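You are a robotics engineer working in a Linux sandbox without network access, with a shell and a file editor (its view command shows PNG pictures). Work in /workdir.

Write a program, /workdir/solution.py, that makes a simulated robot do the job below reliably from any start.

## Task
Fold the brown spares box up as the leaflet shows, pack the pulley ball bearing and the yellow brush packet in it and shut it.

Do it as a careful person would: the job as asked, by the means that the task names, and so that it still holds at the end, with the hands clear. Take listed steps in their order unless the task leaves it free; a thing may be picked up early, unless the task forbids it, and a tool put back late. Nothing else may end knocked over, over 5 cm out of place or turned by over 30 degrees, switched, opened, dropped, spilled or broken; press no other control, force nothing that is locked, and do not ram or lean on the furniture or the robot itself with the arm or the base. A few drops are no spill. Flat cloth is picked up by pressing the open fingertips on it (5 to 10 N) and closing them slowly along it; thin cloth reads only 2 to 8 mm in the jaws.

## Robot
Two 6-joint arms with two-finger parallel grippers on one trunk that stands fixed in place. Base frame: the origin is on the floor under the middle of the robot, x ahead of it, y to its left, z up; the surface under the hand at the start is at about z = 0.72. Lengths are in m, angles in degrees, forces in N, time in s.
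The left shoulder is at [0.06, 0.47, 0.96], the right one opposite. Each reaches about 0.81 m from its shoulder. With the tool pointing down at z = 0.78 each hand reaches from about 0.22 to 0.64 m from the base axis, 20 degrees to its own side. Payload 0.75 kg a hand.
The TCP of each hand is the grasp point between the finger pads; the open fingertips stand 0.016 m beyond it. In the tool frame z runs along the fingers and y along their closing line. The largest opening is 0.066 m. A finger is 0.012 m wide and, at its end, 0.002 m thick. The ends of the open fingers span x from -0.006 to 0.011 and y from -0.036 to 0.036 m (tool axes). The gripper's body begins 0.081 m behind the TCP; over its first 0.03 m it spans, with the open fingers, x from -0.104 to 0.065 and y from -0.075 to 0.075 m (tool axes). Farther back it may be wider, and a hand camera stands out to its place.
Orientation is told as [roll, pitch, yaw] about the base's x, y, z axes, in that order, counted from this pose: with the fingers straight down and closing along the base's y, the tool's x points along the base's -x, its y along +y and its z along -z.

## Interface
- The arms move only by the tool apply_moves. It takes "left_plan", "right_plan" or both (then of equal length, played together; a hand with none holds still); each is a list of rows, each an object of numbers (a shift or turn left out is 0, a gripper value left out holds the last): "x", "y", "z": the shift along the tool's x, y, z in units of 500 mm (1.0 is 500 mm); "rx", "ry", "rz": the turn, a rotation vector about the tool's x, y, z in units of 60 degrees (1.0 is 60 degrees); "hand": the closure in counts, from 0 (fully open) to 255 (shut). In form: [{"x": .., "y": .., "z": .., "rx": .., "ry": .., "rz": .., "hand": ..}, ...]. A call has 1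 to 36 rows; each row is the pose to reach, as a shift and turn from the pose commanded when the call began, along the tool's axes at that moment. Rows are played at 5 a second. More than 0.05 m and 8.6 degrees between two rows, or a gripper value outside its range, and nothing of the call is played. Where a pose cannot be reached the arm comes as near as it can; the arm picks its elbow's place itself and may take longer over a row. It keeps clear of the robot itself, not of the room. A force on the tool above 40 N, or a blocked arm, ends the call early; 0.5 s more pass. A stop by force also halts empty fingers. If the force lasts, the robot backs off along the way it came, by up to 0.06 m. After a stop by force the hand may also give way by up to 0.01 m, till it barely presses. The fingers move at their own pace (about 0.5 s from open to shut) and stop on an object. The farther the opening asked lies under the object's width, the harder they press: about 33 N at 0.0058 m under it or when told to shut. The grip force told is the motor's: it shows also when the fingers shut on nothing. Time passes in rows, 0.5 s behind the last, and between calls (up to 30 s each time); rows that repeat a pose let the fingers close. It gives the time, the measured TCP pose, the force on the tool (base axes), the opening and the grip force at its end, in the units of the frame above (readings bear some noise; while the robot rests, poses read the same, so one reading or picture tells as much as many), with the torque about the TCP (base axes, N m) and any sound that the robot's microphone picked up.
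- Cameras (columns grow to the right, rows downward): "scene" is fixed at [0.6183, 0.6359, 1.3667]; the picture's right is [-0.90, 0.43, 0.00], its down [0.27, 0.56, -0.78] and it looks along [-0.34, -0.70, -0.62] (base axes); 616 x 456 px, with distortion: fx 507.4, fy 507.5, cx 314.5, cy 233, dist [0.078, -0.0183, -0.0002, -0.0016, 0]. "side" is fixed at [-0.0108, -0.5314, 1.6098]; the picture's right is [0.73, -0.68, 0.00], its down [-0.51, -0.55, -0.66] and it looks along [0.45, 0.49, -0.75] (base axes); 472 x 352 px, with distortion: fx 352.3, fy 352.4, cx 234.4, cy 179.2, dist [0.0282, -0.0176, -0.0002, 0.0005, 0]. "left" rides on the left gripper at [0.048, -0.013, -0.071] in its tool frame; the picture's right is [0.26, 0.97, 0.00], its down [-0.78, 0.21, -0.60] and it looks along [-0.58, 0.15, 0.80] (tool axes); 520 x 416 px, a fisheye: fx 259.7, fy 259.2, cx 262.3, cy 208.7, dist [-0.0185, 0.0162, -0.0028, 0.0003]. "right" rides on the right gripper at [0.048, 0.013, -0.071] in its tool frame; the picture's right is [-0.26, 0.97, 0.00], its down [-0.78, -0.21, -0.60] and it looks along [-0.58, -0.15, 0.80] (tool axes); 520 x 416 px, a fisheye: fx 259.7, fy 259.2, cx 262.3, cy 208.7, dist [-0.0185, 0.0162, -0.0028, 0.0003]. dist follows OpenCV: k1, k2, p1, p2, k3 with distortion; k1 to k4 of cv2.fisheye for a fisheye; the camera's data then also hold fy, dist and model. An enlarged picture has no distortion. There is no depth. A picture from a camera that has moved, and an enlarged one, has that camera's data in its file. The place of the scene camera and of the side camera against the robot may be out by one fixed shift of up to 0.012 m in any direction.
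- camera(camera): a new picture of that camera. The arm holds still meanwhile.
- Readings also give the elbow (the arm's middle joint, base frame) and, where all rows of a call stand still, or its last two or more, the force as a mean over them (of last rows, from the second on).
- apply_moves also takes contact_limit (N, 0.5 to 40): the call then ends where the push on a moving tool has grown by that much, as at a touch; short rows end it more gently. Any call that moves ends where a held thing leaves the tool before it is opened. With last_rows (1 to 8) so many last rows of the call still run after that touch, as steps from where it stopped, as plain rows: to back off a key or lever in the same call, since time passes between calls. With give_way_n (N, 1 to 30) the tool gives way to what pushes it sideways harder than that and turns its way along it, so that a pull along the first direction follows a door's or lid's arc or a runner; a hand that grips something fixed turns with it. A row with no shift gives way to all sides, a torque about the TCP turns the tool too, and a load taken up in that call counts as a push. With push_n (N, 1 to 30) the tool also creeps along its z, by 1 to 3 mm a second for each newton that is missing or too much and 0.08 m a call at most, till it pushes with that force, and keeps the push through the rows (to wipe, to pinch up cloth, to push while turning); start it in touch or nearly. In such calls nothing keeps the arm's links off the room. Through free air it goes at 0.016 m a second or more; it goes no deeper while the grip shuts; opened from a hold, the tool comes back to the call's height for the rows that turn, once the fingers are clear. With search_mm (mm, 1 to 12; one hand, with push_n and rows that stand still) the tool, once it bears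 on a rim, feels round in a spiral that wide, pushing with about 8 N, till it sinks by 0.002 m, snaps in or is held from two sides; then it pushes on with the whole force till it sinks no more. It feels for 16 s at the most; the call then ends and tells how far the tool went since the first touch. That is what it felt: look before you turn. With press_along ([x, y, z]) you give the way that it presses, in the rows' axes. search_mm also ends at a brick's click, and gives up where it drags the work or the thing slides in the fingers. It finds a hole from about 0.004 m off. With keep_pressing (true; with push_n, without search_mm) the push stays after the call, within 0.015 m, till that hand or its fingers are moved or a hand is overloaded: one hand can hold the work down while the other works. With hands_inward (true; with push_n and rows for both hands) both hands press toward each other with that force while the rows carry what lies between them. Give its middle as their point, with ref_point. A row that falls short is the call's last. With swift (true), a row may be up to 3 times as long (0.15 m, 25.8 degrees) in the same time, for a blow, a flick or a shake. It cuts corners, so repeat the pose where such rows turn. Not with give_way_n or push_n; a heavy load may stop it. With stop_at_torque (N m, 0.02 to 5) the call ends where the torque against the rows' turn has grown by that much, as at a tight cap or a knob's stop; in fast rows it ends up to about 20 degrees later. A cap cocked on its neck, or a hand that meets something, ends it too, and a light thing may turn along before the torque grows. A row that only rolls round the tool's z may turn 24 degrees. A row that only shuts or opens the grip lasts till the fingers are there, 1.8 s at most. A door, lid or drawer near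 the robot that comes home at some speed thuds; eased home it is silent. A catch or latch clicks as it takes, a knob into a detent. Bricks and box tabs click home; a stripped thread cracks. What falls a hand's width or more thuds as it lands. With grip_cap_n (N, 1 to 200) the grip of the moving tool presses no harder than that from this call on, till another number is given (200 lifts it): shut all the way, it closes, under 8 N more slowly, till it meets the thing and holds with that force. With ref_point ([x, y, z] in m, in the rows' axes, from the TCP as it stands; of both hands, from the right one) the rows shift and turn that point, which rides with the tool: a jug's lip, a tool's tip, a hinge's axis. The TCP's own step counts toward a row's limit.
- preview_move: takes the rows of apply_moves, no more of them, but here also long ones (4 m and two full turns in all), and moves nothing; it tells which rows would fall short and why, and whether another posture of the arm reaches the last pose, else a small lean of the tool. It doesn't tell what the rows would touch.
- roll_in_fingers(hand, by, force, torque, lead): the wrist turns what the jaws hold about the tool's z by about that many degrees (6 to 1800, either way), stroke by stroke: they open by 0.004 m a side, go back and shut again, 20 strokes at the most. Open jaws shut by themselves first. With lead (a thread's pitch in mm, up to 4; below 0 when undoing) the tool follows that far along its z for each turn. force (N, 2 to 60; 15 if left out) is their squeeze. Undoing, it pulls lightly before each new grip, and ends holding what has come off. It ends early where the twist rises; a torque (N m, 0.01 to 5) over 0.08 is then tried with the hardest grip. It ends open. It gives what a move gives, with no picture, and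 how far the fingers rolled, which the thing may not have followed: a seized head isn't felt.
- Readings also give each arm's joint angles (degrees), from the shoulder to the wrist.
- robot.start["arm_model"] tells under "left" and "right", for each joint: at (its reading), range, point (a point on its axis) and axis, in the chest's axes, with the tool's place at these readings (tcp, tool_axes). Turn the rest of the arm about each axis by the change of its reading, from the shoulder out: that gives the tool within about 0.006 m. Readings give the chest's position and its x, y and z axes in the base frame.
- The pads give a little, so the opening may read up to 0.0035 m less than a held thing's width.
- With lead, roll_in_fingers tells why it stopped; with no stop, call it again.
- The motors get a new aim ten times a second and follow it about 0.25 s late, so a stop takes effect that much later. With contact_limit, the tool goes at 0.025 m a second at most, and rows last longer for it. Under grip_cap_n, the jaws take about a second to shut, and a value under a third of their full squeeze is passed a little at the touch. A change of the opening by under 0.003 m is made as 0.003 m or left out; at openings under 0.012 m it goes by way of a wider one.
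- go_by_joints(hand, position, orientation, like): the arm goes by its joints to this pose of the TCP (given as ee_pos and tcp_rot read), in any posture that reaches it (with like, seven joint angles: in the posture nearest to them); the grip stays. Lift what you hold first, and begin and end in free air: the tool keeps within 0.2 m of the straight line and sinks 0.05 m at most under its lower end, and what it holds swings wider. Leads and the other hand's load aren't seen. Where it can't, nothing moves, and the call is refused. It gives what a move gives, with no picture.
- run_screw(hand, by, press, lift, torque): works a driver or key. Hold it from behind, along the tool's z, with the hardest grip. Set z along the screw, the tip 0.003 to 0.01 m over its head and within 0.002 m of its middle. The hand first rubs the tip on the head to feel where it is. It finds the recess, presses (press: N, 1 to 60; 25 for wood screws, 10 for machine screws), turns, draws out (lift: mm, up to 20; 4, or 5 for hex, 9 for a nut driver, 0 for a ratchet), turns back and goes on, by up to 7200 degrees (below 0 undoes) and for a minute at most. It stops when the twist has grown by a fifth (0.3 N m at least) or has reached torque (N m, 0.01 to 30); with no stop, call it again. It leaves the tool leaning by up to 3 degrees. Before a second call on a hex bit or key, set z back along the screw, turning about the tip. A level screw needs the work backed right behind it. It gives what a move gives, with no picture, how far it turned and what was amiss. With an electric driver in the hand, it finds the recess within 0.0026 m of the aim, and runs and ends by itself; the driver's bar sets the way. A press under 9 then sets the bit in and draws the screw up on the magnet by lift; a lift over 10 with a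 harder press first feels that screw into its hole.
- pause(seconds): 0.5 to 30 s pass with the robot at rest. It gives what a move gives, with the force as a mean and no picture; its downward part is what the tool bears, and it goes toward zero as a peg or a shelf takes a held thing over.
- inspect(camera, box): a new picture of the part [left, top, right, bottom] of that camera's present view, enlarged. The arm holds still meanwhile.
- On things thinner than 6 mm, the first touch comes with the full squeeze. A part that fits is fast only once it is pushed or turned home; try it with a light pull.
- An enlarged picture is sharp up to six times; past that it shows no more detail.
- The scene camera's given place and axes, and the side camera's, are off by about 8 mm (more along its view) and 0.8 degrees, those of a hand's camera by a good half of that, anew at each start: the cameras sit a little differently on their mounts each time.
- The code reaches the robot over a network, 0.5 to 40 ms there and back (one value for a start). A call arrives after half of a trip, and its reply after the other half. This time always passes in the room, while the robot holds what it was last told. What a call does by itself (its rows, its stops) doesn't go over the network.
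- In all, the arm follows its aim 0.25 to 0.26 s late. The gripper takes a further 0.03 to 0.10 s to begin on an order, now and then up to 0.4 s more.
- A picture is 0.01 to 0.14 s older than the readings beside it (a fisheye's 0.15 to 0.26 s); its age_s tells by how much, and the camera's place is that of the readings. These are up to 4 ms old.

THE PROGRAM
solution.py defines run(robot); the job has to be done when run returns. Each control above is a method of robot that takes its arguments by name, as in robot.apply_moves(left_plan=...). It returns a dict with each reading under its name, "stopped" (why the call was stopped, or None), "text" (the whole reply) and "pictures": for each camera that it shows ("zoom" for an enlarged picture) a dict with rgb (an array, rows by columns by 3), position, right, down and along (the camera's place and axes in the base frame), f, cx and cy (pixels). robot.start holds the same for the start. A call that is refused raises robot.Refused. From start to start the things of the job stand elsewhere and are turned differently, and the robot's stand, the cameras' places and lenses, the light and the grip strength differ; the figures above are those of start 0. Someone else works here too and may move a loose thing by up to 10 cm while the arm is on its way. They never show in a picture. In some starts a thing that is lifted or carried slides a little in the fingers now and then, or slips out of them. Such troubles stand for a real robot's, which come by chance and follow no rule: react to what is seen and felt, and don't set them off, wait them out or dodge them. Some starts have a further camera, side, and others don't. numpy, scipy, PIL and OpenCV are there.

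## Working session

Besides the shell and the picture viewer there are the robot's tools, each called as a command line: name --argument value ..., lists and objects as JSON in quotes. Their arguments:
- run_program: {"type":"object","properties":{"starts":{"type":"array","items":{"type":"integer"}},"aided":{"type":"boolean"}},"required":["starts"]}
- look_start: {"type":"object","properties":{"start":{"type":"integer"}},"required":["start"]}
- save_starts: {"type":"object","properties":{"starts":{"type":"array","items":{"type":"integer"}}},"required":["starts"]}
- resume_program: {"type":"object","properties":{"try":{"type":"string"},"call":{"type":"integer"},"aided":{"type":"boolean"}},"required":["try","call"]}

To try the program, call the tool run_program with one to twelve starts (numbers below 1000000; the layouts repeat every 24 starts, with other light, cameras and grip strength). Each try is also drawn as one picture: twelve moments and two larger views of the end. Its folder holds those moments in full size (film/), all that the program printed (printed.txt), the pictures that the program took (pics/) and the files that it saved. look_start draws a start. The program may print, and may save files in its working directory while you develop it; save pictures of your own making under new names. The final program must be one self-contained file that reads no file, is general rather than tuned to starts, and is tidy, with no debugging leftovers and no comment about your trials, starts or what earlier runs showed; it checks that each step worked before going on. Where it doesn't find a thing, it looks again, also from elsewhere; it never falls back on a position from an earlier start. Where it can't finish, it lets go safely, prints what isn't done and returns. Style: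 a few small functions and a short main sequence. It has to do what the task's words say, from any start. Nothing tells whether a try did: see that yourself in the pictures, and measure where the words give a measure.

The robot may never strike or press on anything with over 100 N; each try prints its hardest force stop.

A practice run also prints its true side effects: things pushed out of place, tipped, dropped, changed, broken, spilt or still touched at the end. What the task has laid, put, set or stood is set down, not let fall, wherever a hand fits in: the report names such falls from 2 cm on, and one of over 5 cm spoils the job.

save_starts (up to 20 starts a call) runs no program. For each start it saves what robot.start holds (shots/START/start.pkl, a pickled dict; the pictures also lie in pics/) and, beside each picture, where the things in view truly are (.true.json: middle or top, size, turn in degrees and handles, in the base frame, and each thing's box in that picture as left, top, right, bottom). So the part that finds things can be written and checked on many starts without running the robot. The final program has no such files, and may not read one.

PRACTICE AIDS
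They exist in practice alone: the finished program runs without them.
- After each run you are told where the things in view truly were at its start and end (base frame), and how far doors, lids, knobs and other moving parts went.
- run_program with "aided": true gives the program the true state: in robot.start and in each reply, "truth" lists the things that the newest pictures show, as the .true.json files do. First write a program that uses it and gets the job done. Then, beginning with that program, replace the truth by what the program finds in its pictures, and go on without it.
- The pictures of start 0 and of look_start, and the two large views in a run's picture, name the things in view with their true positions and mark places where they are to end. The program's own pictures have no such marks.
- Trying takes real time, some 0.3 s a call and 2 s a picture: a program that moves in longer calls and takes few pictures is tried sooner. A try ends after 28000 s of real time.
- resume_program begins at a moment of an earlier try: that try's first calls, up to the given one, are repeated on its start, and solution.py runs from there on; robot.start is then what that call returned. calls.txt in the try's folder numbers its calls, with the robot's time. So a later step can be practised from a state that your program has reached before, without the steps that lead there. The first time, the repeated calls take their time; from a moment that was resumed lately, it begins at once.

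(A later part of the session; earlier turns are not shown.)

```bash
cd /workdir && cat src/c_vision.py src/d_skills.py
```

```text
# ---------------------------------------------------------------- the blank

HALF = 1.5   # half the card's thickness, and the height of the creases


def panel_table():
    """name: (parent, a point on the crease, crease axis, convex outline when flat)."""
    def across(u0, v0, u1, v1):
        return [(u0, v0), (u0, -v0), (u1, -v1), (u1, v1)]

    panels = {
        "floor": (None, (0, 0), X, across(-61.5, 81.5, 61.5, 81.5)),
        "front": ("floor", (-61.5, 0), Y, across(-100.6, 82.9, -61.5, 82.9)),
        "rim": ("front", (-100.6, 0), Y, across(-107.4, 79, -100.6, 79)),
        "inner": ("rim", (-107.4, 0), Y, across(-144, 75.8, -107.4, 78.6)),
        "back": ("floor", (61.5, 0), -Y, across(61.5, 81.5, 100.6, 81.5)),
        "lid": ("back", (100.6, 0), -Y, across(100.6, 78.2, 213.5, 78.2)),
        "flap": ("lid", (213.5, 0), -Y, across(213.5, 72.7, 244.5, 60.8))}
    for s, side in ((1, "left "), (-1, "right ")):
        for name, parent, (u, v), axis, outline in (
                ("side", "floor", (0, 81.5), s * X, [(-58.5, 120.6), (-58.5, 81.5), (58.5, 81.5), (58.5, 120.6)]),
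                ("front ear", side + "side", (-58.2, 0), Y,
                 [(-108.2, 108.4), (-108.2, 84.8), (-58.2, 84.8), (-58.2, 118.7), (-88.1, 118.7)]),
                ("back ear", side + "side", (58.2, 0), -Y,
                 [(58.2, 119), (58.2, 85.3), (104.2, 85.3), (104.2, 109), (84.3, 119)]),
                ("wing", "lid", (0, 77), s * X, [(106.6, 77), (207, 77), (194.9, 108.6), (140.8, 108.6),
                                                 (128.7, 102.3), (118.7, 95.7), (111.8, 89.4), (107.8, 83.5)]),
                ("tab", "inner", (0, 0), Y, [(-146.8, 60.3), (-146.8, 29.5), (-144, 27.5), (-144, 62.1)])):
            panels[side + name] = (parent, (u, s * v), axis, [(a, s * b) for a, b in outline[::s]])
    return panels


PANELS = panel_table()


def panel_frames(angles):
    """Pose of every panel in the box frame, for crease angles given by name."""
    frames = {None: np.eye(4)}
    for name, (parent, point, axis, _) in PANELS.items():
        angle = angles.get(name, 0)
        frames[name] = frames[parent] @ about(np.array([*point, HALF]), axis, angle) if angle else frames[parent]
    return np.array([frames[name] for name in PANELS])


def outlines():
    """Points along the outlines (panel, place, direction, outward normal) and each panel's half planes."""
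    samples, planes = [], []
    for index, (_, _, _, outline) in enumerate(PANELS.values()):
        corners = np.array(outline)
        edges = np.roll(corners, -1, 0) - corners
        lengths = np.linalg.norm(edges, axis=1)
        along = edges / lengths[:, None]
        outward = np.c_[along[:, 1], -along[:, 0]]
        planes.append((outward, (outward * corners).sum(1)))
        for corner, edge, count, a, o in zip(corners, edges, (lengths / 5).astype(int), along, outward):
            samples += [[index, *(corner + edge * (k + 0.5) / count), HALF, *a, 0, *o, 0] for k in range(count)]
    samples = np.array(samples)
    return samples[:, 0].astype(int), samples[:, 1:4], samples[:, 4:7], samples[:, 7:], planes


OWNER, SPOTS, ALONG, OUTWARD, PLANES = outlines()


def placed(frames, points):
    return np.einsum("nij,nj->ni", frames[:, :3, :3], points) + frames[:, :3, 3]


def first_hit(frames, eye, points, grow=0.0):
    """The share of the way from eye to each point at which the ray first meets card (inf if never)."""
    share = np.full(len(points), np.inf)
    for frame, (normals, limits) in zip(frames, PLANES):
        local = inv(frame)
        origin = apply(local, eye)
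        rays = apply(local, points) - origin
        t = (HALF + np.sign(origin[2] - HALF) * HALF - origin[2]) / (rays[:, 2] + 1e-9)
        inside = ((origin[:2] + t[:, None] * rays[:, :2]) @ normals.T <= limits + grow).all(1)
        share = np.where(inside & (t > 0), np.minimum(share, t), share)
    return share


# ---------------------------------------------------------------- pictures

def camera_pose(picture):
    return from_axes(picture["position"], [picture["right"], picture["down"], picture["along"]])


def project(picture, camera, points):
    """Pixels of points in a hand camera's fisheye picture."""
    p = apply(inv(camera), points)
    radius = np.hypot(p[..., 0], p[..., 1]) + 1e-9
    theta = np.arctan2(radius, p[..., 2])
    scale = theta * np.polyval([*picture["dist"][::-1], 1], theta ** 2) / radius
    return p[..., :2] * scale[..., None] * [picture["f"], picture["fy"]] + [picture["cx"], picture["cy"]]


def sample(image, pixels):
    return cv2.remap(image, pixels[..., 0].astype("f4"), pixels[..., 1].astype("f4"), cv2.INTER_LINEAR)


def cardness(rgb):
    """An image that is bright on card and about zero on the blue table, lit or shaded."""
    red, blue = rgb[..., 0].astype("f4"), rgb[..., 2].astype("f4")
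    table = (blue > 1.15 * red) & (blue > 50)
    return red - (np.median(red[table] / blue[table]) if table.sum() > 200 else 0.7) * blue


def find_edges(picture, camera, angles, reach):
    """Match outline points to edges in the picture: their panels, places, pixel normals and pixels."""
    all_frames = panel_frames(angles)
    frames, eye, spots = all_frames[OWNER], camera[:3, 3], SPOTS.copy()
    view = eye - placed(frames, spots)
    distance = np.linalg.norm(view, axis=1)
    facing = (view * frames[:, :3, 2]).sum(1) / distance
    spots[:, 2] += np.sign(facing) * HALF
    points = placed(frames, spots)
    pixels = project(picture, camera, points)
    tangent = project(picture, camera, placed(frames, spots + 0.1 * ALONG)) - pixels
    normal = np.c_[-tangent[:, 1], tangent[:, 0]] / np.linalg.norm(tangent, axis=1)[:, None]
    per_mm = ((project(picture, camera, placed(frames, spots + OUTWARD)) - pixels) * normal).sum(1)
    normal *= np.sign(per_mm)[:, None]
    ok = (np.abs(facing) > 0.15) & (pixels > 6).all(1) & (pixels < np.array(picture["rgb"].shape[1::-1]) - 6).all(1)
    ok &= first_hit(all_frames, eye, points, 1) > 1 - 4 / distance
    for px in (1.5, 5):
        beyond = spots + OUTWARD * np.minimum(px / (np.abs(per_mm) + 1e-6), 15)[:, None]
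        ok &= np.isinf(first_hit(all_frames, eye, placed(frames, beyond)))
    owner, spots, pixels, normal = OWNER[ok], spots[ok], pixels[ok], normal[ok]
    if not ok.any():
        return owner, spots, normal, pixels
    s = np.arange(-reach - 8, reach + 8.1, 0.5)
    lines = pixels[:, None] + normal[:, None] * s[:, None]
    if "card" not in picture:
        picture["card"] = cardness(picture["rgb"])
    card, rgb = sample(picture["card"], lines), sample(picture["rgb"].astype("f4"), lines)
    slope = -gaussian_filter1d(card, 1.6, axis=1, order=1)
    blue = (rgb[..., 2] > 1.08 * rgb[..., 0]) & (rgb[..., 2] > 35)
    inside, outside = np.roll(card, 5, 1), np.roll(card, -5, 1)
    good = (inside > 20) & (outside < 0.4 * inside) & np.roll(maximum_filter1d(blue, 9, axis=1), -9, 1)
    good &= (np.abs(s) <= reach) & (slope == maximum_filter1d(slope, 3, axis=1)) & (slope > 0.05 * inside)
    score = np.where(good, slope / np.maximum(inside, 20) / (1 + np.abs(s) / reach), 0)
    rows, best = np.arange(len(score)), np.clip(score.argmax(1), 1, len(s) - 2)
    a, b, c = (slope[rows, best + k] for k in (-1, 0, 1))
    shift = s[best] + 0.25 * (a - c) / np.minimum(a - 2 * b + c, -1e-6)
    ok = score[rows, best] > 0
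    return owner[ok], spots[ok], normal[ok], (pixels + normal * shift[:, None])[ok]


def fit(picture, box, angles, loose={}, box_doubt=(3, 2), camera_doubt=(0.6, 0.2), reaches=(12, 7, 4)):
    """Fit the box's place, the camera's pose and the loose creases (name: doubt) to a picture."""
    doubt = np.r_[np.repeat(box_doubt, (2, 1)), np.repeat(camera_doubt, 3), list(loose.values())]

    def state(x):
        d = x * doubt
        moved = nudged(box, np.r_[d[:2], 0, 0, 0, d[2]])
        changed = {name: angles.get(name, 0) + turn for name, turn in zip(loose, d[9:])}
        return moved, inv(moved) @ nudged(picture["pose"], d[3:9]), {**angles, **changed}

    def misses(x):
        _, camera, now = state(x)
        return ((project(picture, camera, placed(panel_frames(now)[owner], spots)) - pixels) * normal).sum(1)

    x = np.zeros(len(doubt))
    for reach in reaches:
        owner, spots, normal, pixels = find_edges(picture, *state(x)[1:], reach)
        for scale in reach / np.array([3, 4.5, 6, 7.5]):
            miss = misses(x)
            J = np.array([(misses(x + 1e-3 * e) - miss) / 1e-3 for e in np.eye(len(x))])
            weight = 1 / (1 + (miss / scale) ** 2) ** 2 / (4 * scale ** 2 + 1)
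            knowledge = (J * weight) @ J.T + np.eye(len(x))
            x = x - np.linalg.solve(knowledge, J @ (weight * miss) + x)
    good = np.abs(misses(x)) < 1
    moved, camera, now = state(x)
    left = np.sqrt(np.diag(np.linalg.inv(knowledge))) * doubt
    return dict(box=moved, camera=camera, angles=now, doubt=dict(zip(loose, left[9:])), box_doubt=left[:3],
                points=placed(panel_frames(now)[owner], spots)[good], owner=owner[good], normal=normal[good],
                pixels=pixels[good])


def calibrate(arms, shots, box):
    """Find joint offsets, camera mounts and the box's place from (arm, picture, fit) of the flat blank."""
    doubt = np.r_[np.tile([1, 1, 1, 2.5, 2.5, 2.5, 4, 4, 4, 0.6, 0.6, 0.6], 2), 30, 30, 10]

    def install(x):
        d = x * doubt
        for arm, part in zip(arms, (d[:12], d[12:24])):
            arm.offset, arm.mount = part[:6], nudged(np.eye(4), part[6:])
        return nudged(box, np.r_[d[24:26], 0, 0, 0, d[26]])

    def misses(x):
        into_box = inv(install(x))
        for arm, picture, found in shots:
            camera = into_box @ arm.forward(picture["q"] + arm.offset) @ arm.camera @ arm.mount
            yield ((project(picture, camera, found["points"]) - found["pixels"]) * found["normal"]).sum(1)

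    x = least_squares(lambda x: np.concatenate([m * 4 / np.sqrt(len(m)) for m in misses(x)] + [x]),
                      np.zeros(len(doubt)), method="lm", xtol=1e-3, ftol=1e-3).x
    spread = [np.sqrt(np.mean(m ** 2)) for m in misses(x)]
    return install(x), spread


# ---------------------------------------------------------------- handling the card

LEAN = 40       # of a hand that works under a panel or keeps out of the other's way
SPREAD = 50     # opening of the working hand; its upper finger stays clear of the panel
FRICTION_ON_TABLE = 0.65


def arrive(hands, goals, jaws):
    """Swing the hands to poses in free air; a hand with no goal goes to its resting place."""
    for arm in hands.arms:
        if arm.unsure:
            hands.jump(arm, arm.goal_q)
        arm.jaws = jaws.get(arm, arm.jaws)
    hands.play({arm: arm.swing(arm.posture(goals[arm]) if arm in goals else PARK) for arm in hands.arms})


def pressing_pose(point, towards, tilt=LEAN):
    """Shut fingertips on flat card at a point, the hand leaning towards a heading."""
    R = leaning(towards, tilt, 90)
    return fingertip_at(np.r_[point[:2], TABLE + 2.5 + 7 * np.sin(np.radians(tilt))], R)


def press(hands, poses, force=15):
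    hands.play({arm: arm.line(up(T, 8)) + arm.line(T, step=3) + arm.line(T, -force * Z, least=3)
                for arm, T in poses.items()})


def let_go(hands, arms, height=60):
    hands.play({arm: arm.line([T := arm.goal], least=2) + arm.line(up(T, 6), step=3) + arm.line(up(T, height))
                for arm in arms})


class Stroke:
    """One fingertip moving in the upright plane across a crease: x outwards from the crease, z up."""

    def __init__(self, hands, arm, frame, spin, tilt=LEAN, opening=SPREAD, outer=True):
        self.hands, self.arm, self.frame, self.tilt, self.opening = hands, arm, frame, tilt, opening
        self.R, self.finger = leaning(0, tilt, spin), 1 if (spin == 0) == outer else -1

    def at(self, x, z):
        return self.frame @ fingertip_at(np.array([x, 0, z]), self.R, self.finger, self.opening)

    def go(self, *steps, **pace):
        """Each step is (x, z) or (x, z, force along x, force along z); a pressing other hand braces against it."""
        holder = self.hands.other(self.arm)
        commands = {self.arm: [], holder: []}
        for x, z, *force in steps:
            fx, fz = force or (0, 0)
            rows = self.arm.line(self.at(x, z), self.frame[:3, :3] @ [fx, 0, fz], **pace)
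            brace = holder.force[2] * Z - fx / 2 * self.frame[:3, 0] * (holder.force[2] < 0)
            commands[self.arm] += rows
            commands[holder] += holder.line(holder.goal, brace, least=len(rows))
        self.hands.play(commands)

    def tip(self):
        return apply(inv(self.frame) @ self.arm.pose, FINGERTIP + self.finger * self.opening / 2 * Y)

    def rub_up(self, width, pivot, end, push, lift):
        """Press on the cut edge of card that lies on the table and take it along, so that its crease keeps a bend."""
        radius = width - pivot
        self.go((width + 6, 12))
        self.go((width + 5, 0), (width + 5, 0, 0, -4), step=3, least=2)
        foot = np.array([pivot, min(self.tip()[2], 2)])
        self.go((width + 5, foot[1] + 0.5), (width, foot[1] + 0.5, -min(push, 8), 0), least=4)
        angles = np.degrees(np.r_[1:12:1.5, 13:np.radians(end) * radius:2.5] / radius)
        self.go(*[(*(foot + arc(radius, a)), *np.add(arc(-min(push, 8 + a), a), arc(lift * min(1, a / 12), a + 90)))
                  for a in angles])
        print('   rubbed', foot.round(1), self.tip().round(1), (foot + arc(radius, angles[-1])).round(1), self.hands.robot.angles())
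        self.go(foot + arc(radius + 12, end), least=3)
        self.go((width + 14, radius))

    def push_over(self, width, end, dwell):
        """From behind a panel's raised edge, bend it to the angle end and keep it there while the crease sets."""
        def behind(angle):
            x, z = np.subtract(arc(width, angle), arc(9, max(90 - self.tilt, angle))) + arc(HALF, angle - 90)
            return x, max(z + HALF, 6 if angle < 90 else 0)

        angles = np.linspace(800 / width, end, int(end * width / 250))
        self.arm.jaws = self.opening
        self.go((width + 10, 20), least=3)
        self.go((width + 3, 6), step=5)
        self.go(*[(*behind(a), *np.add(arc(min(4, 150 / width), a + 90), arc(-3 * (a < 55), a))) for a in angles])
        self.hands.wait(dwell)
        self.go(*[behind(a) for a in angles[::-2] if a > 45], (width + 10, 25), (width + 20, 70))


def fold_panel(job, name, worker, crease, width, hold, end, spin, dwell=8, pivot=0):
    """Fold a panel that lies on the table; crease is (u, v, outward heading) in the box frame."""
    hands, holder = job.hands, job.hands.other(worker)
    frame = job.box @ pose([*crease[:2], 0], rot(Z, crease[2]))
    steep, stroke = Stroke(hands, worker, frame, spin, 15, 30), Stroke(hands, worker, frame, spin, 25)
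    held = pressing_pose(apply(job.box, [*hold[:2], 0]), heading(frame) + 180, hold[2])
    arrive(hands, {holder: up(held, 60), worker: steep.at(width + 20, 70)}, {holder: 0, worker: steep.opening})
    press(hands, {holder: held}, 20)
    for _ in range(3):
        steep.rub_up(width, pivot, *((85, 8, 3) if pivot else (30, 13, 5.5) if name == 'flap' else (30, 11, 4)))
        Stroke(hands, worker, frame, spin, 25, 30).rub_up(width, pivot, 58, 5, 3)
        job.look()
        job.note("rubbed", worker)
        if job.angles[name] > 18:
            break
    stroke.push_over(width, end, dwell)
    let_go(hands, [holder])


def on_panel(job, name, angles):
    return job.box @ panel_frames(angles)[list(PANELS).index(name)]


def easiest(options):
    """Of options (arm, poses, ...), the one that its arm runs through with most to spare."""
    margins = [arm.ease(poses) for arm, poses, *_ in options]
    if max(margins) < 0:
        raise Trouble("no hand can get there")
    return options[int(np.argmax(margins))]


def fold_ear(job, worker, ear, end, dwell=10):
    """Pinch an ear of a raised side and turn it about its crease."""
    hands, holder, side = job.hands, job.hands.other(worker), PANELS[ear][0]
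    (u, _), (_, v) = PANELS[ear][1], PANELS[side][1]
    turns = np.linspace(job.angles.get(ear, 0), end, 26)
    options = []
    for spin in (0, 180):
        upright = job.box @ fingertip_at(np.array([u + 34 * np.sign(u), v, 26]), leaning(90, 0, spin))
        grasp = inv(on_panel(job, side, {side: 90})) @ upright
        options.append((worker, [on_panel(job, ear, {side: 86, ear: a}) @ grasp for a in turns]))
    path = easiest(options)[1]
    held = pressing_pose(apply(job.box, [-85 * np.sign(u), 0, 0]), 90 * holder.side)
    arrive(hands, {holder: up(held, 60), worker: up(path[0], 45)}, {holder: 0, worker: 36})
    press(hands, {holder: held}, 12)
    hands.move(worker, path[0], step=10)
    job.note("pinch %.1f" % hands.grip(worker, 0), worker)
    hands.move(worker, path, turn=7.5)
    job.note("ear", worker)
    hands.wait(dwell)
    hands.move(worker, [T for T, a in zip(path, turns) if a > 85][::-1], turn=7.5)
    hands.grip(worker, 24)
    hands.move(worker, up(worker.goal, 45), step=10)
    let_go(hands, [holder])


def shift_box(job, goal):
    """Slide the box to a goal by one of its raised sides."""
    hands, options = job.hands, []
    for side, v in (("left side", 82), ("right side", -82)):
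        for tilt in (0, 18, -18) if job.angles.get(side, 0) > 70 else ():
            for spin in (90, -90):
                grasp = fingertip_at(np.array([tilt, v, 22]), leaning(0, tilt, spin))
                options += [(arm, [B @ grasp for B in between(job.box, goal, 5)]) for arm in hands.arms]
    arm, path = easiest(options)
    arrive(hands, {arm: up(path[0], 50)}, {arm: 36})
    hands.move(arm, path[0], step=10)
    job.note("pinch %.1f" % hands.grip(arm, 0), arm)
    hands.move(arm, path, step=10, turn=4)
    hands.grip(arm, 30)
    hands.move(arm, up(path[-1], 50), step=10)
    job.box = goal


def roll_wall(job, worker, spin):
    """Roll the inner wall over the ears and squeeze it home."""
    hands, holder = job.hands, job.hands.other(worker)
    stroke = Stroke(hands, worker, job.box @ pose([-61.5, 0, 0], rot(Z, 180)), spin, tilt=0, opening=50, outer=False)
    held = pressing_pose(apply(job.box, [45, 0, 0]), heading(job.box))
    arrive(hands, {holder: up(held, 60), worker: stroke.at(75, 110)}, {holder: 0, worker: 50})
    press(hands, {holder: held})
    stroke.go((75, 50), step=10)
    job.note("behind", worker)
    for step in ((40, 58, -3, 0), (15, 64, -4, 0), (-5, 66, -5, 0), (-20, 62, -4, -2), (-33, 52, -3, -4), (-37, 42, -1, -5),
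                 (-36, 32, 0, -5), (-32, 22, 0, -4)):
        stroke.go(step, step=5)
        job.note(str(step), worker)
    for opening, z in ((40, 18), (30, 15), (20, 14), (10, 14)):
        worker.jaws = stroke.opening = opening
        stroke.go((3 - opening if opening < 40 else -28, z), least=4)
        job.note("op %d" % opening, worker)
    hands.grip(worker, 0)
    job.note("squeezed", worker)
    hands.grip(worker, 30)
    hands.move(worker, up(worker.goal, 60), step=10)
    let_go(hands, [holder])
```

```bash
cd /workdir && for f in dbg common off dry scan e8 e12 e15 lid e25; do echo "### $f"; cat dev/$f.py; done
```

```text
### dbg
import pickle, json, time, contextlib, traceback
np.set_printoptions(suppress=True,linewidth=200)
TRUTHNAME={'front':'front wall','rim':'wall top','inner':'inner wall','back':'back wall','lid':'lid','flap':'lid flap'}
for w in('left ','right '): TRUTHNAME.update({w+'side':w+'side',w+'front ear':w+'front ear',w+'back ear':w+'back ear',w+'wing':w+'lid wing'})
def short(n): return ''.join(w[0] for w in n.split()).upper() if ' ' in n else n
def anyproject(p,T,P):
    if p.get('model')=='fisheye': return project(p,T,P)
    c=apply(inv(T),P); z=np.maximum(c[...,2],1); x,y=c[...,0]/z,c[...,1]/z
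    if 'dist' in p:
        k1,k2,p1,p2,k3=p['dist']; r2=np.minimum(x*x+y*y,2); g=1+k1*r2+k2*r2**2+k3*r2**3
        x,y = x*g+2*p1*x*y+p2*(r2+2*x*x), y*g+p1*(r2+2*y*y)+2*p2*x*y
    return np.stack([p['f']*x+p['cx'], p.get('fy',p['f'])*y+p['cy']],-1)
def truth_box(tr):
    b=tr['brown spares box']; return on_table(b['centre'][0]*1000,b['centre'][1]*1000,b['yaw']+90),{n:tr[t]['now'] for n,t in TRUTHNAME.items() if t in tr}
def xyh(B): return np.r_[B[:2,3],rotvec(B[:3,:3])[2]].round(1)
class Spy:
    """wraps the robot: keeps truth, pictures and a call count"""
    def __init__(s,robot):
        s.r=robot; s.start=robot.start; s.Refused=robot.Refused; s.truth={}; s.pics=[]; s.n=0; s.log=[]; s.hands=None; s.note(robot.start,'start',{}); s.marks={}
    def note(s,r,name,kw):
        for t in r.get('truth',[]): s.truth[t['name'].replace('brown spares box ','')]=t
        s.last=r if 'left_ee_pos' in r else s.last
        s.log.append(dict({k:v for k,v in r.items() if k not in('pictures','truth')},call=name,plan={a.name:(a.goal_q-a.offset,a.drift.copy(),0,np.array(a.force)) for a in s.hands.arms} if s.hands else None))
        for k in r:
            if 'sound' in k or 'short' in k or 'hear' in k or 'micro' in k or (k=='stopped' and r[k]): print('  * call',s.n,k,r[k])
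        if name in('camera','inspect'):
            for c,p in r['pictures'].items():
                d=dict(p,cam=kw['camera'],n=s.n,truth=dict(s.truth),zoom=name=='inspect')
                if s.hands:
                    d['tool']={a.name:a.pose for a in s.hands.arms}; d['opening']={a.name:a.opening for a in s.hands.arms}
                    for a in s.hands.arms:
                        if a.name==kw['camera'] and name=='camera':
                            d['q']=a.solve(camera_pose(p)@inv(a.camera),a.angles)[0]; d['pose']=a.forward(d['q']+a.offset)@a.camera@a.mount
                s.pics.append(d)
    def __getattr__(s,name):
        def call(**kw):
            r=getattr(s.r,name)(**kw); s.n+=1; s.note(r,name,kw); return r
        return call
    def zoom(s,cam,P,size):
        p=s.start['pictures'].get(cam) or s.first['pictures'].get(cam)
        if p is None: return
        T=camera_pose(p); c=anyproject(p,T,P); w=size*p['f']/np.linalg.norm(P-T[:3,3])/2; H,W=p['rgb'].shape[:2]; h=w*H/W
        c=np.clip(c,[w,h],[W-w,H-h]); s.inspect(camera=cam,box=[int(v) for v in(c[0]-w,c[1]-h,c[0]+w,c[1]+h)])
    def angles(s): return ' '.join('%s=%.0f'%(short(n),a) for n,a in truth_box(s.truth)[1].items() if abs(a)>=0.5) if s.truth else ''
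    def state(s,arm,tag='',B=None):
        R=np.eye(3) if B is None else B[:3,:3]
        e=R.T@(apply(arm.pose,FINGERTIP)-apply(arm.goal,FINGERTIP)); t=s.truth.get('brown spares box')
        print('#%d'%s.n,tag,arm.name[0],'err',e.round(1),'F',(R.T@s.last[arm.name+'_force']).round(0),'op %.1f'%arm.opening,s.angles(),'box',(xyh(truth_box(s.truth)[0]),t['tilt']) if t else '')
    def mark(s,name,**extra):
        s.marks[name]=pickle.dumps(dict(arms=[a.__dict__ for a in s.hands.arms],truth=s.truth,n=s.n,**extra)); print('MARK',name,'call',s.n)
def resume(robot,run,name):
    """state of an earlier run at a mark; use with resume_program"""
    import glob
    d=pickle.load(open(glob.glob('/workdir/runs/%03d_*'%run)[0]+'/data.pkl','rb')); m=pickle.loads(d['marks'][name])
    h=Hands.__new__(Hands); h.robot=robot; h.arms=[]; h.clicks=0
    for a in m['arms']:
        arm=Arm.__new__(Arm); arm.unsure=True; arm.__dict__.update(a); h.arms.append(arm)
    h.left,h.right=h.arms; robot.hands=h; robot.first=d['start']; robot.truth={**m['truth'],**robot.truth}; robot.n=m['n']
    return h,m
### common
VIEWS=np.array([[47,23,111,59,20,-99],[58,57,45,-28,64,-103],[44,54,49,49,87,9],[40,20,106,22,76,30],[43,23,114,69,32,91],[62,55,45,-26,78,124],[67,31,97,-67,45,16]],float)
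def setup(robot):
    h=robot.hands=Hands(robot)
    for a in h.arms: h.jump(a,PARK)
    box=truth_box(robot.truth)[0]; shots=[]
    for a in h.arms:
        for q in VIEWS:
            h.play({a:a.swing(q)}); p=h.picture(a)
            f=fit(p,box,{},box_doubt=(.1,.1),camera_doubt=(12,4),reaches=(30,20,12,7,4,2.5))
            if len(f['points'])>40: shots.append((a,p,f))
        h.play({a:a.swing(PARK)})
    box,spread=calibrate(h.arms,shots,truth_box(robot.truth)[0])
    print([len(f['points']) for _,_,f in shots],np.round(spread,1),xyh(box),xyh(truth_box(robot.truth)[0]))
    for a in h.arms:
        print(a.offset.round(2),gap(np.eye(4),a.mount).round(1)); a.goal_q=a.goal_q+a.offset; a.goal=a.forward(a.goal_q)
    robot.mark('cal',box=box)
    return h,box

class TrueJob:
    def __init__(s,robot,run,mark):
        s.robot=robot; s.hands,m=resume(robot,run,mark); s.box=m['box']; s.fix=m.get('fix',s.box@inv(truth_box(m['truth'])[0])); s.look()
        for a in s.hands.arms: a.side=1 if a.name=='left' else -1
    def look(s): B,s.angles=truth_box(s.robot.truth); s.box=s.fix@B
    def note(s,tag,arm): s.robot.state(arm,tag,s.box)
    def mark(s,name): s.robot.mark(name,box=s.box,fix=s.fix)
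    def zoom(s,size=330): s.robot.zoom('scene',apply(s.box,[30,0,20]),size); s.look(); print('zoom',s.robot.angles(),xyh(s.box))
### off
import sys,glob,os,pickle,json,time
for f in sorted(glob.glob('/workdir/src/[a-y]*.py'))+['/workdir/dev/dbg.py']: exec(compile(open(f).read(),f,'exec'))
def rundir(n=-1): return sorted(glob.glob('/workdir/runs/*'))[n] if n<0 else glob.glob('/workdir/runs/%03d_*'%n)[0]
def load(n=-1): return pickle.load(open(rundir(n)+'/data.pkl','rb'))
def start(s): return pickle.load(open(f'/workdir/shots/{s}/start.pkl','rb'))
def sheet(ims,cols=3,w=600,out='/tmp/m.png'):
    ims=[cv2.resize(i,(w,int(w*i.shape[0]/i.shape[1])),interpolation=cv2.INTER_AREA if i.shape[1]>w else cv2.INTER_CUBIC) for i in ims]; h=max(i.shape[0] for i in ims)
    M=np.zeros((h*((len(ims)+cols-1)//cols),w*cols,3),'u1')
    for k,i in enumerate(ims): M[k//cols*h:k//cols*h+i.shape[0],k%cols*w:k%cols*w+w]=i
    cv2.imwrite(out,M[...,::-1])
def overlay(pic,C,ang,f=None,k=2):
    im=cv2.resize(pic['rgb'],None,fx=k,fy=k,interpolation=cv2.INTER_CUBIC); F=panel_frames(ang)
    for u in anyproject(pic,C,placed(F[OWNER],SPOTS)): cv2.circle(im,tuple(((u+.5)*k).astype(int).clip(-9999,9999).tolist()),1,(255,255,255),-1)
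    if f:
        for u in f['pixels']: cv2.circle(im,tuple(((u+.5)*k).astype(int).tolist()),2,(0,255,0),-1)
    return im
def trace(run,first,calls,name,frame,off=(0,0,0),cal=21):
    """tip positions (tool point off) in a frame for calls of a resumed run"""
    d=load(run); a=Arm.__new__(Arm); a.__dict__.update([x for x in pickle.loads(list(load(cal)['marks'].values())[-1])['arms'] if x['name']==name][0])
    for c in calls:
        l=d['log'][c-first]
        if name+'_opening' in l:
            a.read(l); G=a.forward(l['plan'][name][0]+a.offset); print(c,apply(inv(frame)@a.pose,FINGERTIP+off).round(1),apply(inv(frame)@G,FINGERTIP+off).round(1),(frame[:3,:3].T@l[name+'_force']).round(),a.angles.round())
### dry
exec(open('/workdir/dev/off.py').read()); exec(open('/workdir/dev/clear.py').read())
_cmd=Arm.command
def _c(self,q,force):
    T=_cmd(self,q,force); return (q.copy(),T)
Arm.command=_c
LEAF=[inv(on_table(*c)) for c in((435,-228,-73),(500,-220,-80),(550,-210,-93),(585,-50,-85),(590,-115,-94),(615,10,-90),(600,60,-46))]
def leaflet(P):
    out=[]
    for T in LEAF:
        p=apply(T,P); out.append(np.sqrt(np.maximum(-p[:,0],0)**2+np.maximum((0.36*p[:,2]-p[:,1])*.94,0)**2+np.maximum(p[:,2]-265,0)**2).min())
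    return min(out)
class DryHands(Hands):
    def __init__(s,job):
        st=start(3); s.job=job; s.left,s.right=s.arms=Arm(st,'left'),Arm(st,'right'); s.clear(); s.every=3; s.where=0; s.clicks=0
        for a in s.arms: a.angles=PARK.copy(); a.reset(None); a.sent=(PARK,None); a.unsure=False
    def clear(s): s.m=dict(hands=999,platform=999,leaflet=999,limit=999,q4=999,reach=0,table=999,card=999); s.rows=0
    def wait(s,t): s.rows+=5*t
    def picture(s,arm): pass
    def play(s,commands,**kw):
        if not any(commands.values()): return
        n=max(map(len,commands.values())); s.rows+=n+3; m=s.m
        for i in sorted(set(range(0,n,s.every))|{n-1}):
            for a,c in commands.items(): a.sent=c[min(i,len(c)-1)]; a.angles=a.sent[0]; a.opening=a.jaws
            C=[cloud(a,a.angles,a.jaws) for a in s.arms]; A=[np.vstack(c) for c in C]
            m['hands']=min(m['hands'],dist(A[0][::2],A[1][::2])); card=card_cloud(s.job.box,s.job.angles) if s.job.angles else []
            for a,P,c in zip(s.arms,A,C):
                if a not in commands: continue
                m['platform']=min(m['platform'],platform(P)); lf=leaflet(P); s.where=(a.name[0],round(s.rows/5),a.forward(a.angles)[:3,3].round().tolist()) if lf<m['leaflet'] else s.where; m['leaflet']=min(m['leaflet'],lf); m['limit']=min(m['limit'],margin(a,a.angles))
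                m['table']=min(m['table'],c[1][:,2].min()-720); m['card']=min(m['card'],dist(card,c[1]))
                p=a.chain(a.angles)[1]; m['reach']=max(m['reach'],np.linalg.norm(p[4]-p[1]))
                if a.goal[2,3]<760: m['q4']=min(m['q4'],abs(a.angles[4]))
class DryJob:
    def __init__(s,x,y,psi,angles={}): s.box=on_table(x,y,psi); s.angles=dict(angles); s.hands=DryHands(s)
    def note(s,*a): pass
    def look(s,*a,**k): pass
    def run(s,f,*a,tag='',**k):
        s.hands.clear()
        try: f(s,*a,**k); e=''
        except Trouble as t: e=str(t)
        print('%-14s'%(tag or f.__name__),' '.join('%s=%.0f'%kv for kv in s.hands.m.items()),'t=%.0f'%(s.hands.rows/5),s.hands.where if s.hands.m['leaflet']<30 else '',e)
Stroke.tip=lambda s: apply(inv(s.frame)@s.arm.goal,FINGERTIP+s.finger*s.opening/2*Y)
BOX={'left side':88,'right side':88,'left front ear':90,'right front ear':90,'left back ear':90,'right back ear':90,'front':90,'rim':80,'inner':100}
def J(c,A=BOX,**k):
    j=DryJob(*c,dict(A,**{a.replace('_',' '):b for a,b in k.items()})); return j,*j.hands.arms
### scan
exec(open('/workdir/dev/dry.py').read())
import itertools
st=start(3); L,R=Arm(st,'left'),Arm(st,'right')
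def run_path(arm,poses,op):
    q=arm.posture(poses[0]); out=[]
    if q is None: return None
    for T,op in zip(poses,np.broadcast_to(op,len(poses))):
        q,m=arm.solve(T,q)
        if m>1: return None
        p=arm.chain(q)[1]; c=cloud(arm,q,op); P=np.vstack(c)
        out.append((P,c[1],dict(leaf=leaflet(P[::2]),plat=platform(P),lim=2*margin(arm,q),q4=2*(abs(q[4])-8),reach=600-np.linalg.norm(p[4]-p[1]))))
    return out
def worst(out): return {k:min(o[2][k] for o in out) for k in out[0][2]}
def fold_options(B,ang,W,crease,w,holds,end=160,lean=25,op=50,steep=10,tilts=(25,32,40),heads=(-25,0,25)):
    H=L if W is R else R; frame=B@pose([*crease[:2],0],rot(Z,crease[2])); card=card_cloud(B,ang); res=[]; ws=[]
    for spin in(0,180):
        a,b=Stroke(None,W,frame,spin,steep),Stroke(None,W,frame,spin,lean,op)
        o=run_path(W,[a.at(w+20,70),a.at(w,0),a.at(*arc(w,60)),b.at(w+10,20),b.at(w-9,6),b.at(0,w-9),b.at(*arc(w-9,end)),b.at(w+20,70)],[50]*3+[op]*5)
        if o: ws.append((spin,o))
    if not ws: return []
    for hold,tilt,dh in itertools.product(holds,tilts,heads):
        tw=(heading(frame)+180+dh+180)%360-180; T=pressing_pose(apply(B,[*hold,0]),tw,tilt); h=run_path(H,[up(T,60),T],0)
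        if not h: continue
        hm=worst(h); hm['card']=1.5*dist(card,h[1][1])
        for spin,o in ws:
            m={k:min(v,worst(o).get(k,999)) for k,v in hm.items()}; tree=cKDTree(h[1][0][::2]); m['hands']=min(tree.query(x[0][::3])[0].min() for x in o[1:-1])
            res.append((min(m.values()),spin,hold,tilt,dh,{k:round(v) for k,v in m.items()}))
    return sorted(res,key=lambda r:-r[0])
### e8
def park(job,arm,name,spot,yaw):
    h=job.hands; t=job.robot.truth[name]; p=apply(job.fix,np.array(t['centre'])*1000)
    if yaw is None: yaw=(t['yaw']+90)%180-90
    at=lambda p,z: fingertip_at(np.array([p[0],p[1],TABLE+z]),leaning(yaw+90,0,0))
    arrive(h,{arm:at(p,60)},{arm:66}); h.move(arm,at(p,4),step=10); print('grip',h.grip(arm,0,cap=20))
    h.move(arm,[at(p,12),at(spot,12),at(spot,4)],step=15); job.note('parked',arm); h.grip(arm,66); h.move(arm,at(spot,60))
def main(robot):
    job=TrueJob(robot,19,'parked'); h=job.hands; L,R=h.arms
    fold_panel(job,'left side',L,(0,81.5,90),39.1,(0,0),142,0); job.look(); job.note('left',L)
    fold_panel(job,'right side',R,(0,-81.5,-90),39.1,(0,0),142,180); job.look(); job.note('right',R)
    shift_box(job,L,on_table(370,0,0)); job.zoom()
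    job.mark('sides')
    for a in(L,R):
        for f in(1,0): fold_ear(job,a,f,150); job.look(); job.note('done',a); h.picture(a)
    arrive(h,{},{}); job.zoom(); job.mark('ears')
### e12
def main(robot):
    job=TrueJob(robot,28,'front'); h=hands=job.hands; L,R=h.arms; worker=R; holder=L; spin=180
    stroke = Stroke(hands, worker, job.box @ pose([-61.5, 0, 0], rot(Z, 180)), spin, tilt=0, opening=50, outer=False)
    held = pressing_pose(holder, apply(job.box, [45, 0, 0]))
    arrive(hands, {holder: up(held, 60), worker: stroke.at(75, 110)}, {holder: 0, worker: 50})
    press(hands, {holder: held})
    def say(t):
        job.look(); print(t,stroke.tip().round(1),[job.angles[k] for k in('front','rim','inner','left front ear','left side')],np.round(robot.last['right_force']),R.opening,robot.last['right_gripper_force'],robot.truth['brown spares box']['tilt'])
    stroke.go((75, 50), step=10)
    stroke.go((40, 58, -3, 0), (15, 64, -4, 0), (-5, 66, -4, 0), (-20, 62, -4, -2), (-33, 52, -3, -3), (-37, 42, -1, -4),step=6); say('over')
    for step in ((-37, 31, 0, -4), (-33, 21, 0, -3)):
        stroke.go(step, step=5); say(step)
    for opening, z in ((36, 19), (28, 13), (22, 10), (16, 8)):
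        worker.jaws = stroke.opening = opening
        stroke.go((2 - opening, z), least=4); say(opening)
    stroke.opening=12; worker.jaws=0; stroke.go((-10,8),least=6); say('shut')
    job.zoom(200)
    P=apply(stroke.frame,[-4,0,8]); T=worker.goal
    for a in (8,0,-6,0):
        hands.move(worker,about(P,stroke.frame[:3,1],a)@T,turn=2); say('roll %d'%a)
    hands.grip(worker, 30); say('open')
    hands.move(worker, up(worker.goal, 60), step=10)
    let_go(hands, [holder]); h.picture(R); arrive(h,{},{}); job.zoom(250); job.mark('rolled')
### e15
def pack(job,arm,name,v,yaw):
    h=job.hands; t=job.robot.truth[name]; p=apply(job.fix,np.array(t['centre'])*1000)
    y0=0 if yaw is None else (t['yaw']+90)%180-90
    at=lambda p,z,y: fingertip_at(np.array([p[0],p[1],TABLE+z]),leaning(y+90,0,0))
    g=apply(job.box,[3,v,0]); y1=(heading(job.box)+(90 if yaw is None else 0)+90)%180-90
    if yaw is not None: y1=min((y1,y1-180,y1+180),key=lambda y:abs(y-y0))
    arrive(h,{arm:at(p,60,y0)},{arm:66}); h.move(arm,at(p,4,y0),step=10); print('grip',h.grip(arm,0,cap=20),y0,y1)
    h.move(arm,[at(p,53,y0),at(g,53,y1)],step=20); h.move(arm,at(g,7,y1),step=6); job.note('packed',arm); h.grip(arm,min(66,arm.opening+14)); h.move(arm,at(g,70,y1))
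def main(robot):
    job=TrueJob(robot,32,'s3'); h=hands=job.hands; L,R=h.arms
    shift_box(job,on_table(275,80,-12)); job.zoom()
    fold_panel(job,'right wing',R,(168,-77,-90),31.6,(160,40,30),160,0); job.look(); job.note('rw',R)
    fold_panel(job,'left wing',L,(168,77,90),31.6,(160,-20,32),160,0); job.look(); job.note('lw',L)
    shift_box(job,on_table(335,-25,85)); job.zoom()
    fold_panel(job,'flap',L,(213.5,20,0),31,(120,-28,28),168,0); job.look(); job.note('flap',L)
    job.mark('flap')
    pack(job,L,'pulley ball bearing',35,None); pack(job,R,'yellow brush packet',-35,0)
    arrive(h,{},{}); job.zoom(); job.mark('packed')
### lid
def on_lid(back,lid,s,out=HALF):
    return np.add(arc(39.1,back),arc(s,back+lid))+arc(out,back+lid-90)+(0,HALF)
def on_flap(back,lid,flap,s,out=HALF):
    return on_lid(back,lid,112.9,0)+arc(s,back+lid+flap)+arc(out,back+lid+flap-90)
def sayer(job):
    robot=job.robot; L,R=job.hands.arms
    def say(t):
        job.look(); a=job.angles; F=job.box@pose([61.5,0,0]); tips=apply(inv(F)@L.pose,[FINGERTIP+L.opening/2*Y,FINGERTIP-L.opening/2*Y])[:,[0,2]]
        print('#%d'%robot.n,t,'low',tips[0].round(),'up',tips[1].round(),'R',apply(inv(F)@R.pose,FINGERTIP).round(),[round(a[k]) for k in('back','lid','flap')],[round(a[k]) for k in('left wing','right wing','left back ear','right back ear')],xyh(job.box).round(),robot.truth['brown spares box']['tilt'])
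    return say
def raise_lid(job,say):
    h=job.hands; L,R=h.arms
    frame=job.box@pose([61.5,0,0]); s=Stroke(h,L,frame,0,40,66)
    T=job.box@fingertip_at(np.array([-30,-82,27]),leaning(180,40,90))
    arrive(h,{R:up(T,50),L:s.at(190,70)},{R:30,L:66}); h.move(R,T,step=10); h.grip(R,0); h.move(R,T,-12*Z,least=3); say('held')
    s.go((180,20),(168,8),(160,8),step=6); say('under')
    for part in(((3,2),(8,6),(18,12)),((34,20),(50,28)),((66,36),(80,42))):
        s.go(*[(*on_lid(b,l,115,4),*arc(1.5,b+l+80)) for b,l in part],step=8); say('lift')
    s.go(*[on_lid(b,l,115,4) for b,l in((60,32),(45,22))],on_lid(40,18,125,15),step=10); say('rest')
def claw(job,say):
    h=job.hands; L,R=h.arms; b0,l0=job.angles['back'],job.angles['lid']
    s=Stroke(h,L,job.box@pose([61.5,0,0]),0,40,66,outer=False)
    s.go(s.tip()[[0,2]]+(0,20),on_lid(b0,l0,150,30),on_lid(b0,l0,100,30),on_lid(b0,l0,54,15),step=12); say('behind')
    for b,l in((b0+4,l0+2),(66,l0+6),(82,l0+10),(90,34),(90,42)):
        s.go((*on_lid(b,l,56,3.5),*arc(3,b+l+85)),step=6); say('%d %d'%(b,l))
    T=R.goal; h.move(R,T,least=2); h.grip(R,24); h.move(R,[T@pose([0,0,-25]),T@pose([0,0,-60])],step=10); say('holder off')
    for b,l in((90,50),(90,58)):
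        s.go((*on_lid(b,l,56,3.5),*arc(2.5,b+l+85)),step=6); say('%d %d'%(b,l))
    return s
def tuck(job,say,phi0):
    h=job.hands; L,R=h.arms; F=job.box@pose([61.5,0,0]); B=Stroke(h,R,F,0,-35,0); Rm=F[:3,:3]
    def A(l): return Stroke(h,L,F,0,np.degrees(np.arccos(-(2.5-3*np.cos(np.radians(l))+13.6*np.sin(np.radians(l)))/66))-l,66)
    h.move(R,R.goal@pose([0,0,-60])); R.jaws=0; h.move(R,[B.at(-170,125),B.at(*on_flap(90,58,phi0,26,25))]); say('over')
    h.play({R:R.line(B.at(*on_flap(90,58,phi0,22,3)),step=6),L:L.line(A(58).at(3,27),Rm@[-2,0,-1])}); say('on')
    extra=0
    for l,f in((60,phi0+13),(64,78),(68,92),(71,102),(73,102),(76,100)):
        for k in range(2):
            push=2.0*(f-30)/22/np.sin(np.radians(f))+extra; P=on_flap(90,l,f,22 if l<74 else 19,3); force=np.insert(arc(push,l-90),1,0)
            h.play({R:R.line(B.at(*P),Rm@force,least=4),L:L.line(A(l).at(3,27),Rm@[-force[0],0,-2],least=4)})
            err=(P[0]-3)-(B.tip()[0]-A(l).tip()[0]); say('%d %d push %.1f err %.1f'%(l,f,push,err)); extra+=np.clip(.25*err,-1.5,1.5)
            if abs(err)<2: break
    job.mark('in')
    h.play({R:R.line([B.at(P[0]-4,P[1]+2),B.at(P[0]-30,P[1]+30)],least=3),L:L.line(A(80).at(3,27),Rm@[-1,0,-5],least=4)}); say('off')
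    for l,fz in((85,-7),(90,-9),(93,-12)):
        h.move(L,A(l).at(3,27),Rm@[-1,0,fz],least=4); say('press %d'%l)
    job.mark('pressed'); h.wait(3)
    h.move(L,L.goal,least=3); say('slack'); h.move(L,A(90).at(9,35),step=3); say('up8'); h.move(L,up(L.goal,100)); say('up'); h.wait(10); say('end'); h.wait(30); say('end')
### e25
def trials(job,name,W,crease,w,hold,cases):
    h=job.hands; H=h.other(W); robot=job.robot; job.look()
    fr=lambda: job.box@pose([*crease[:2],0],rot(Z,crease[2]))
    held=pressing_pose(apply(job.box,[*hold[:2],0]),heading(fr())+180,hold[2])
    arrive(h,{H:up(held,60),W:Stroke(h,W,fr(),0,15,40).at(w+20,70)},{H:0,W:40}); press(h,{H:held},20)
    for tilt,push,down in cases:
        job.look(); s=Stroke(h,W,fr(),0,tilt,40); print(name,'tilt',tilt,'push',push,'a0',job.angles[name],end=': ')
        def say():
            job.look(); a=job.angles[name]; t=apply(inv(fr())@s.frame,s.tip()); p=rot(Y,a)@(t-[0,0,1.5])-[w,0,0]
            print('a%.0f (%.1f %.1f)'%(a,p[0],p[2]),end=' ')
        s.go((w+5,10)); s.go((w+4,0),(w+4,0,0,-4),step=3,least=2); z0=s.tip()[2]
        s.go((w,z0,-push,-down),least=5); x0,_,z1=s.tip(); say(); lift=0
        for a in (6,13,19,25,31,37,43):
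            P=np.add(arc(w,a),(x0-w,z0)); s.go((*P,-push,-push*np.tan(np.radians(a))+lift),least=3); say(); x,_,zz=s.tip()
            lift+=np.clip(.7*(P[1]-zz),-2,2); slip=np.hypot(x+w-x0,zz-z1)<w-5
            if slip: break
        s.go((x,zz+1),(w+8,zz+5),least=3); job.look(); print('-> lift %.1f'%lift,'slip' if slip else 'ok','rest',job.angles[name])
        s.go((w+4,30),(w-14,30),(w-10,12),(w-8,3),(w-8,3,0,-4),(w-8,14),step=6)
    s.go((w+20,70)); let_go(h,[H])
def main(robot):
    job=TrueJob(robot,33,'packed'); h=hands=job.hands; L,R=h.arms
    cases=[(15,8,3),(15,6,3),(15,11,3),(10,8,3),(22,8,3)]
    trials(job,'flap',L,(213.5,5,0),31,(124,-25,28),cases)
    job.look(); shift_box(job,on_table(275,80,-12)); job.zoom()
    trials(job,'left wing',L,(168,77,90),31.6,(160,-20,32),cases)
```

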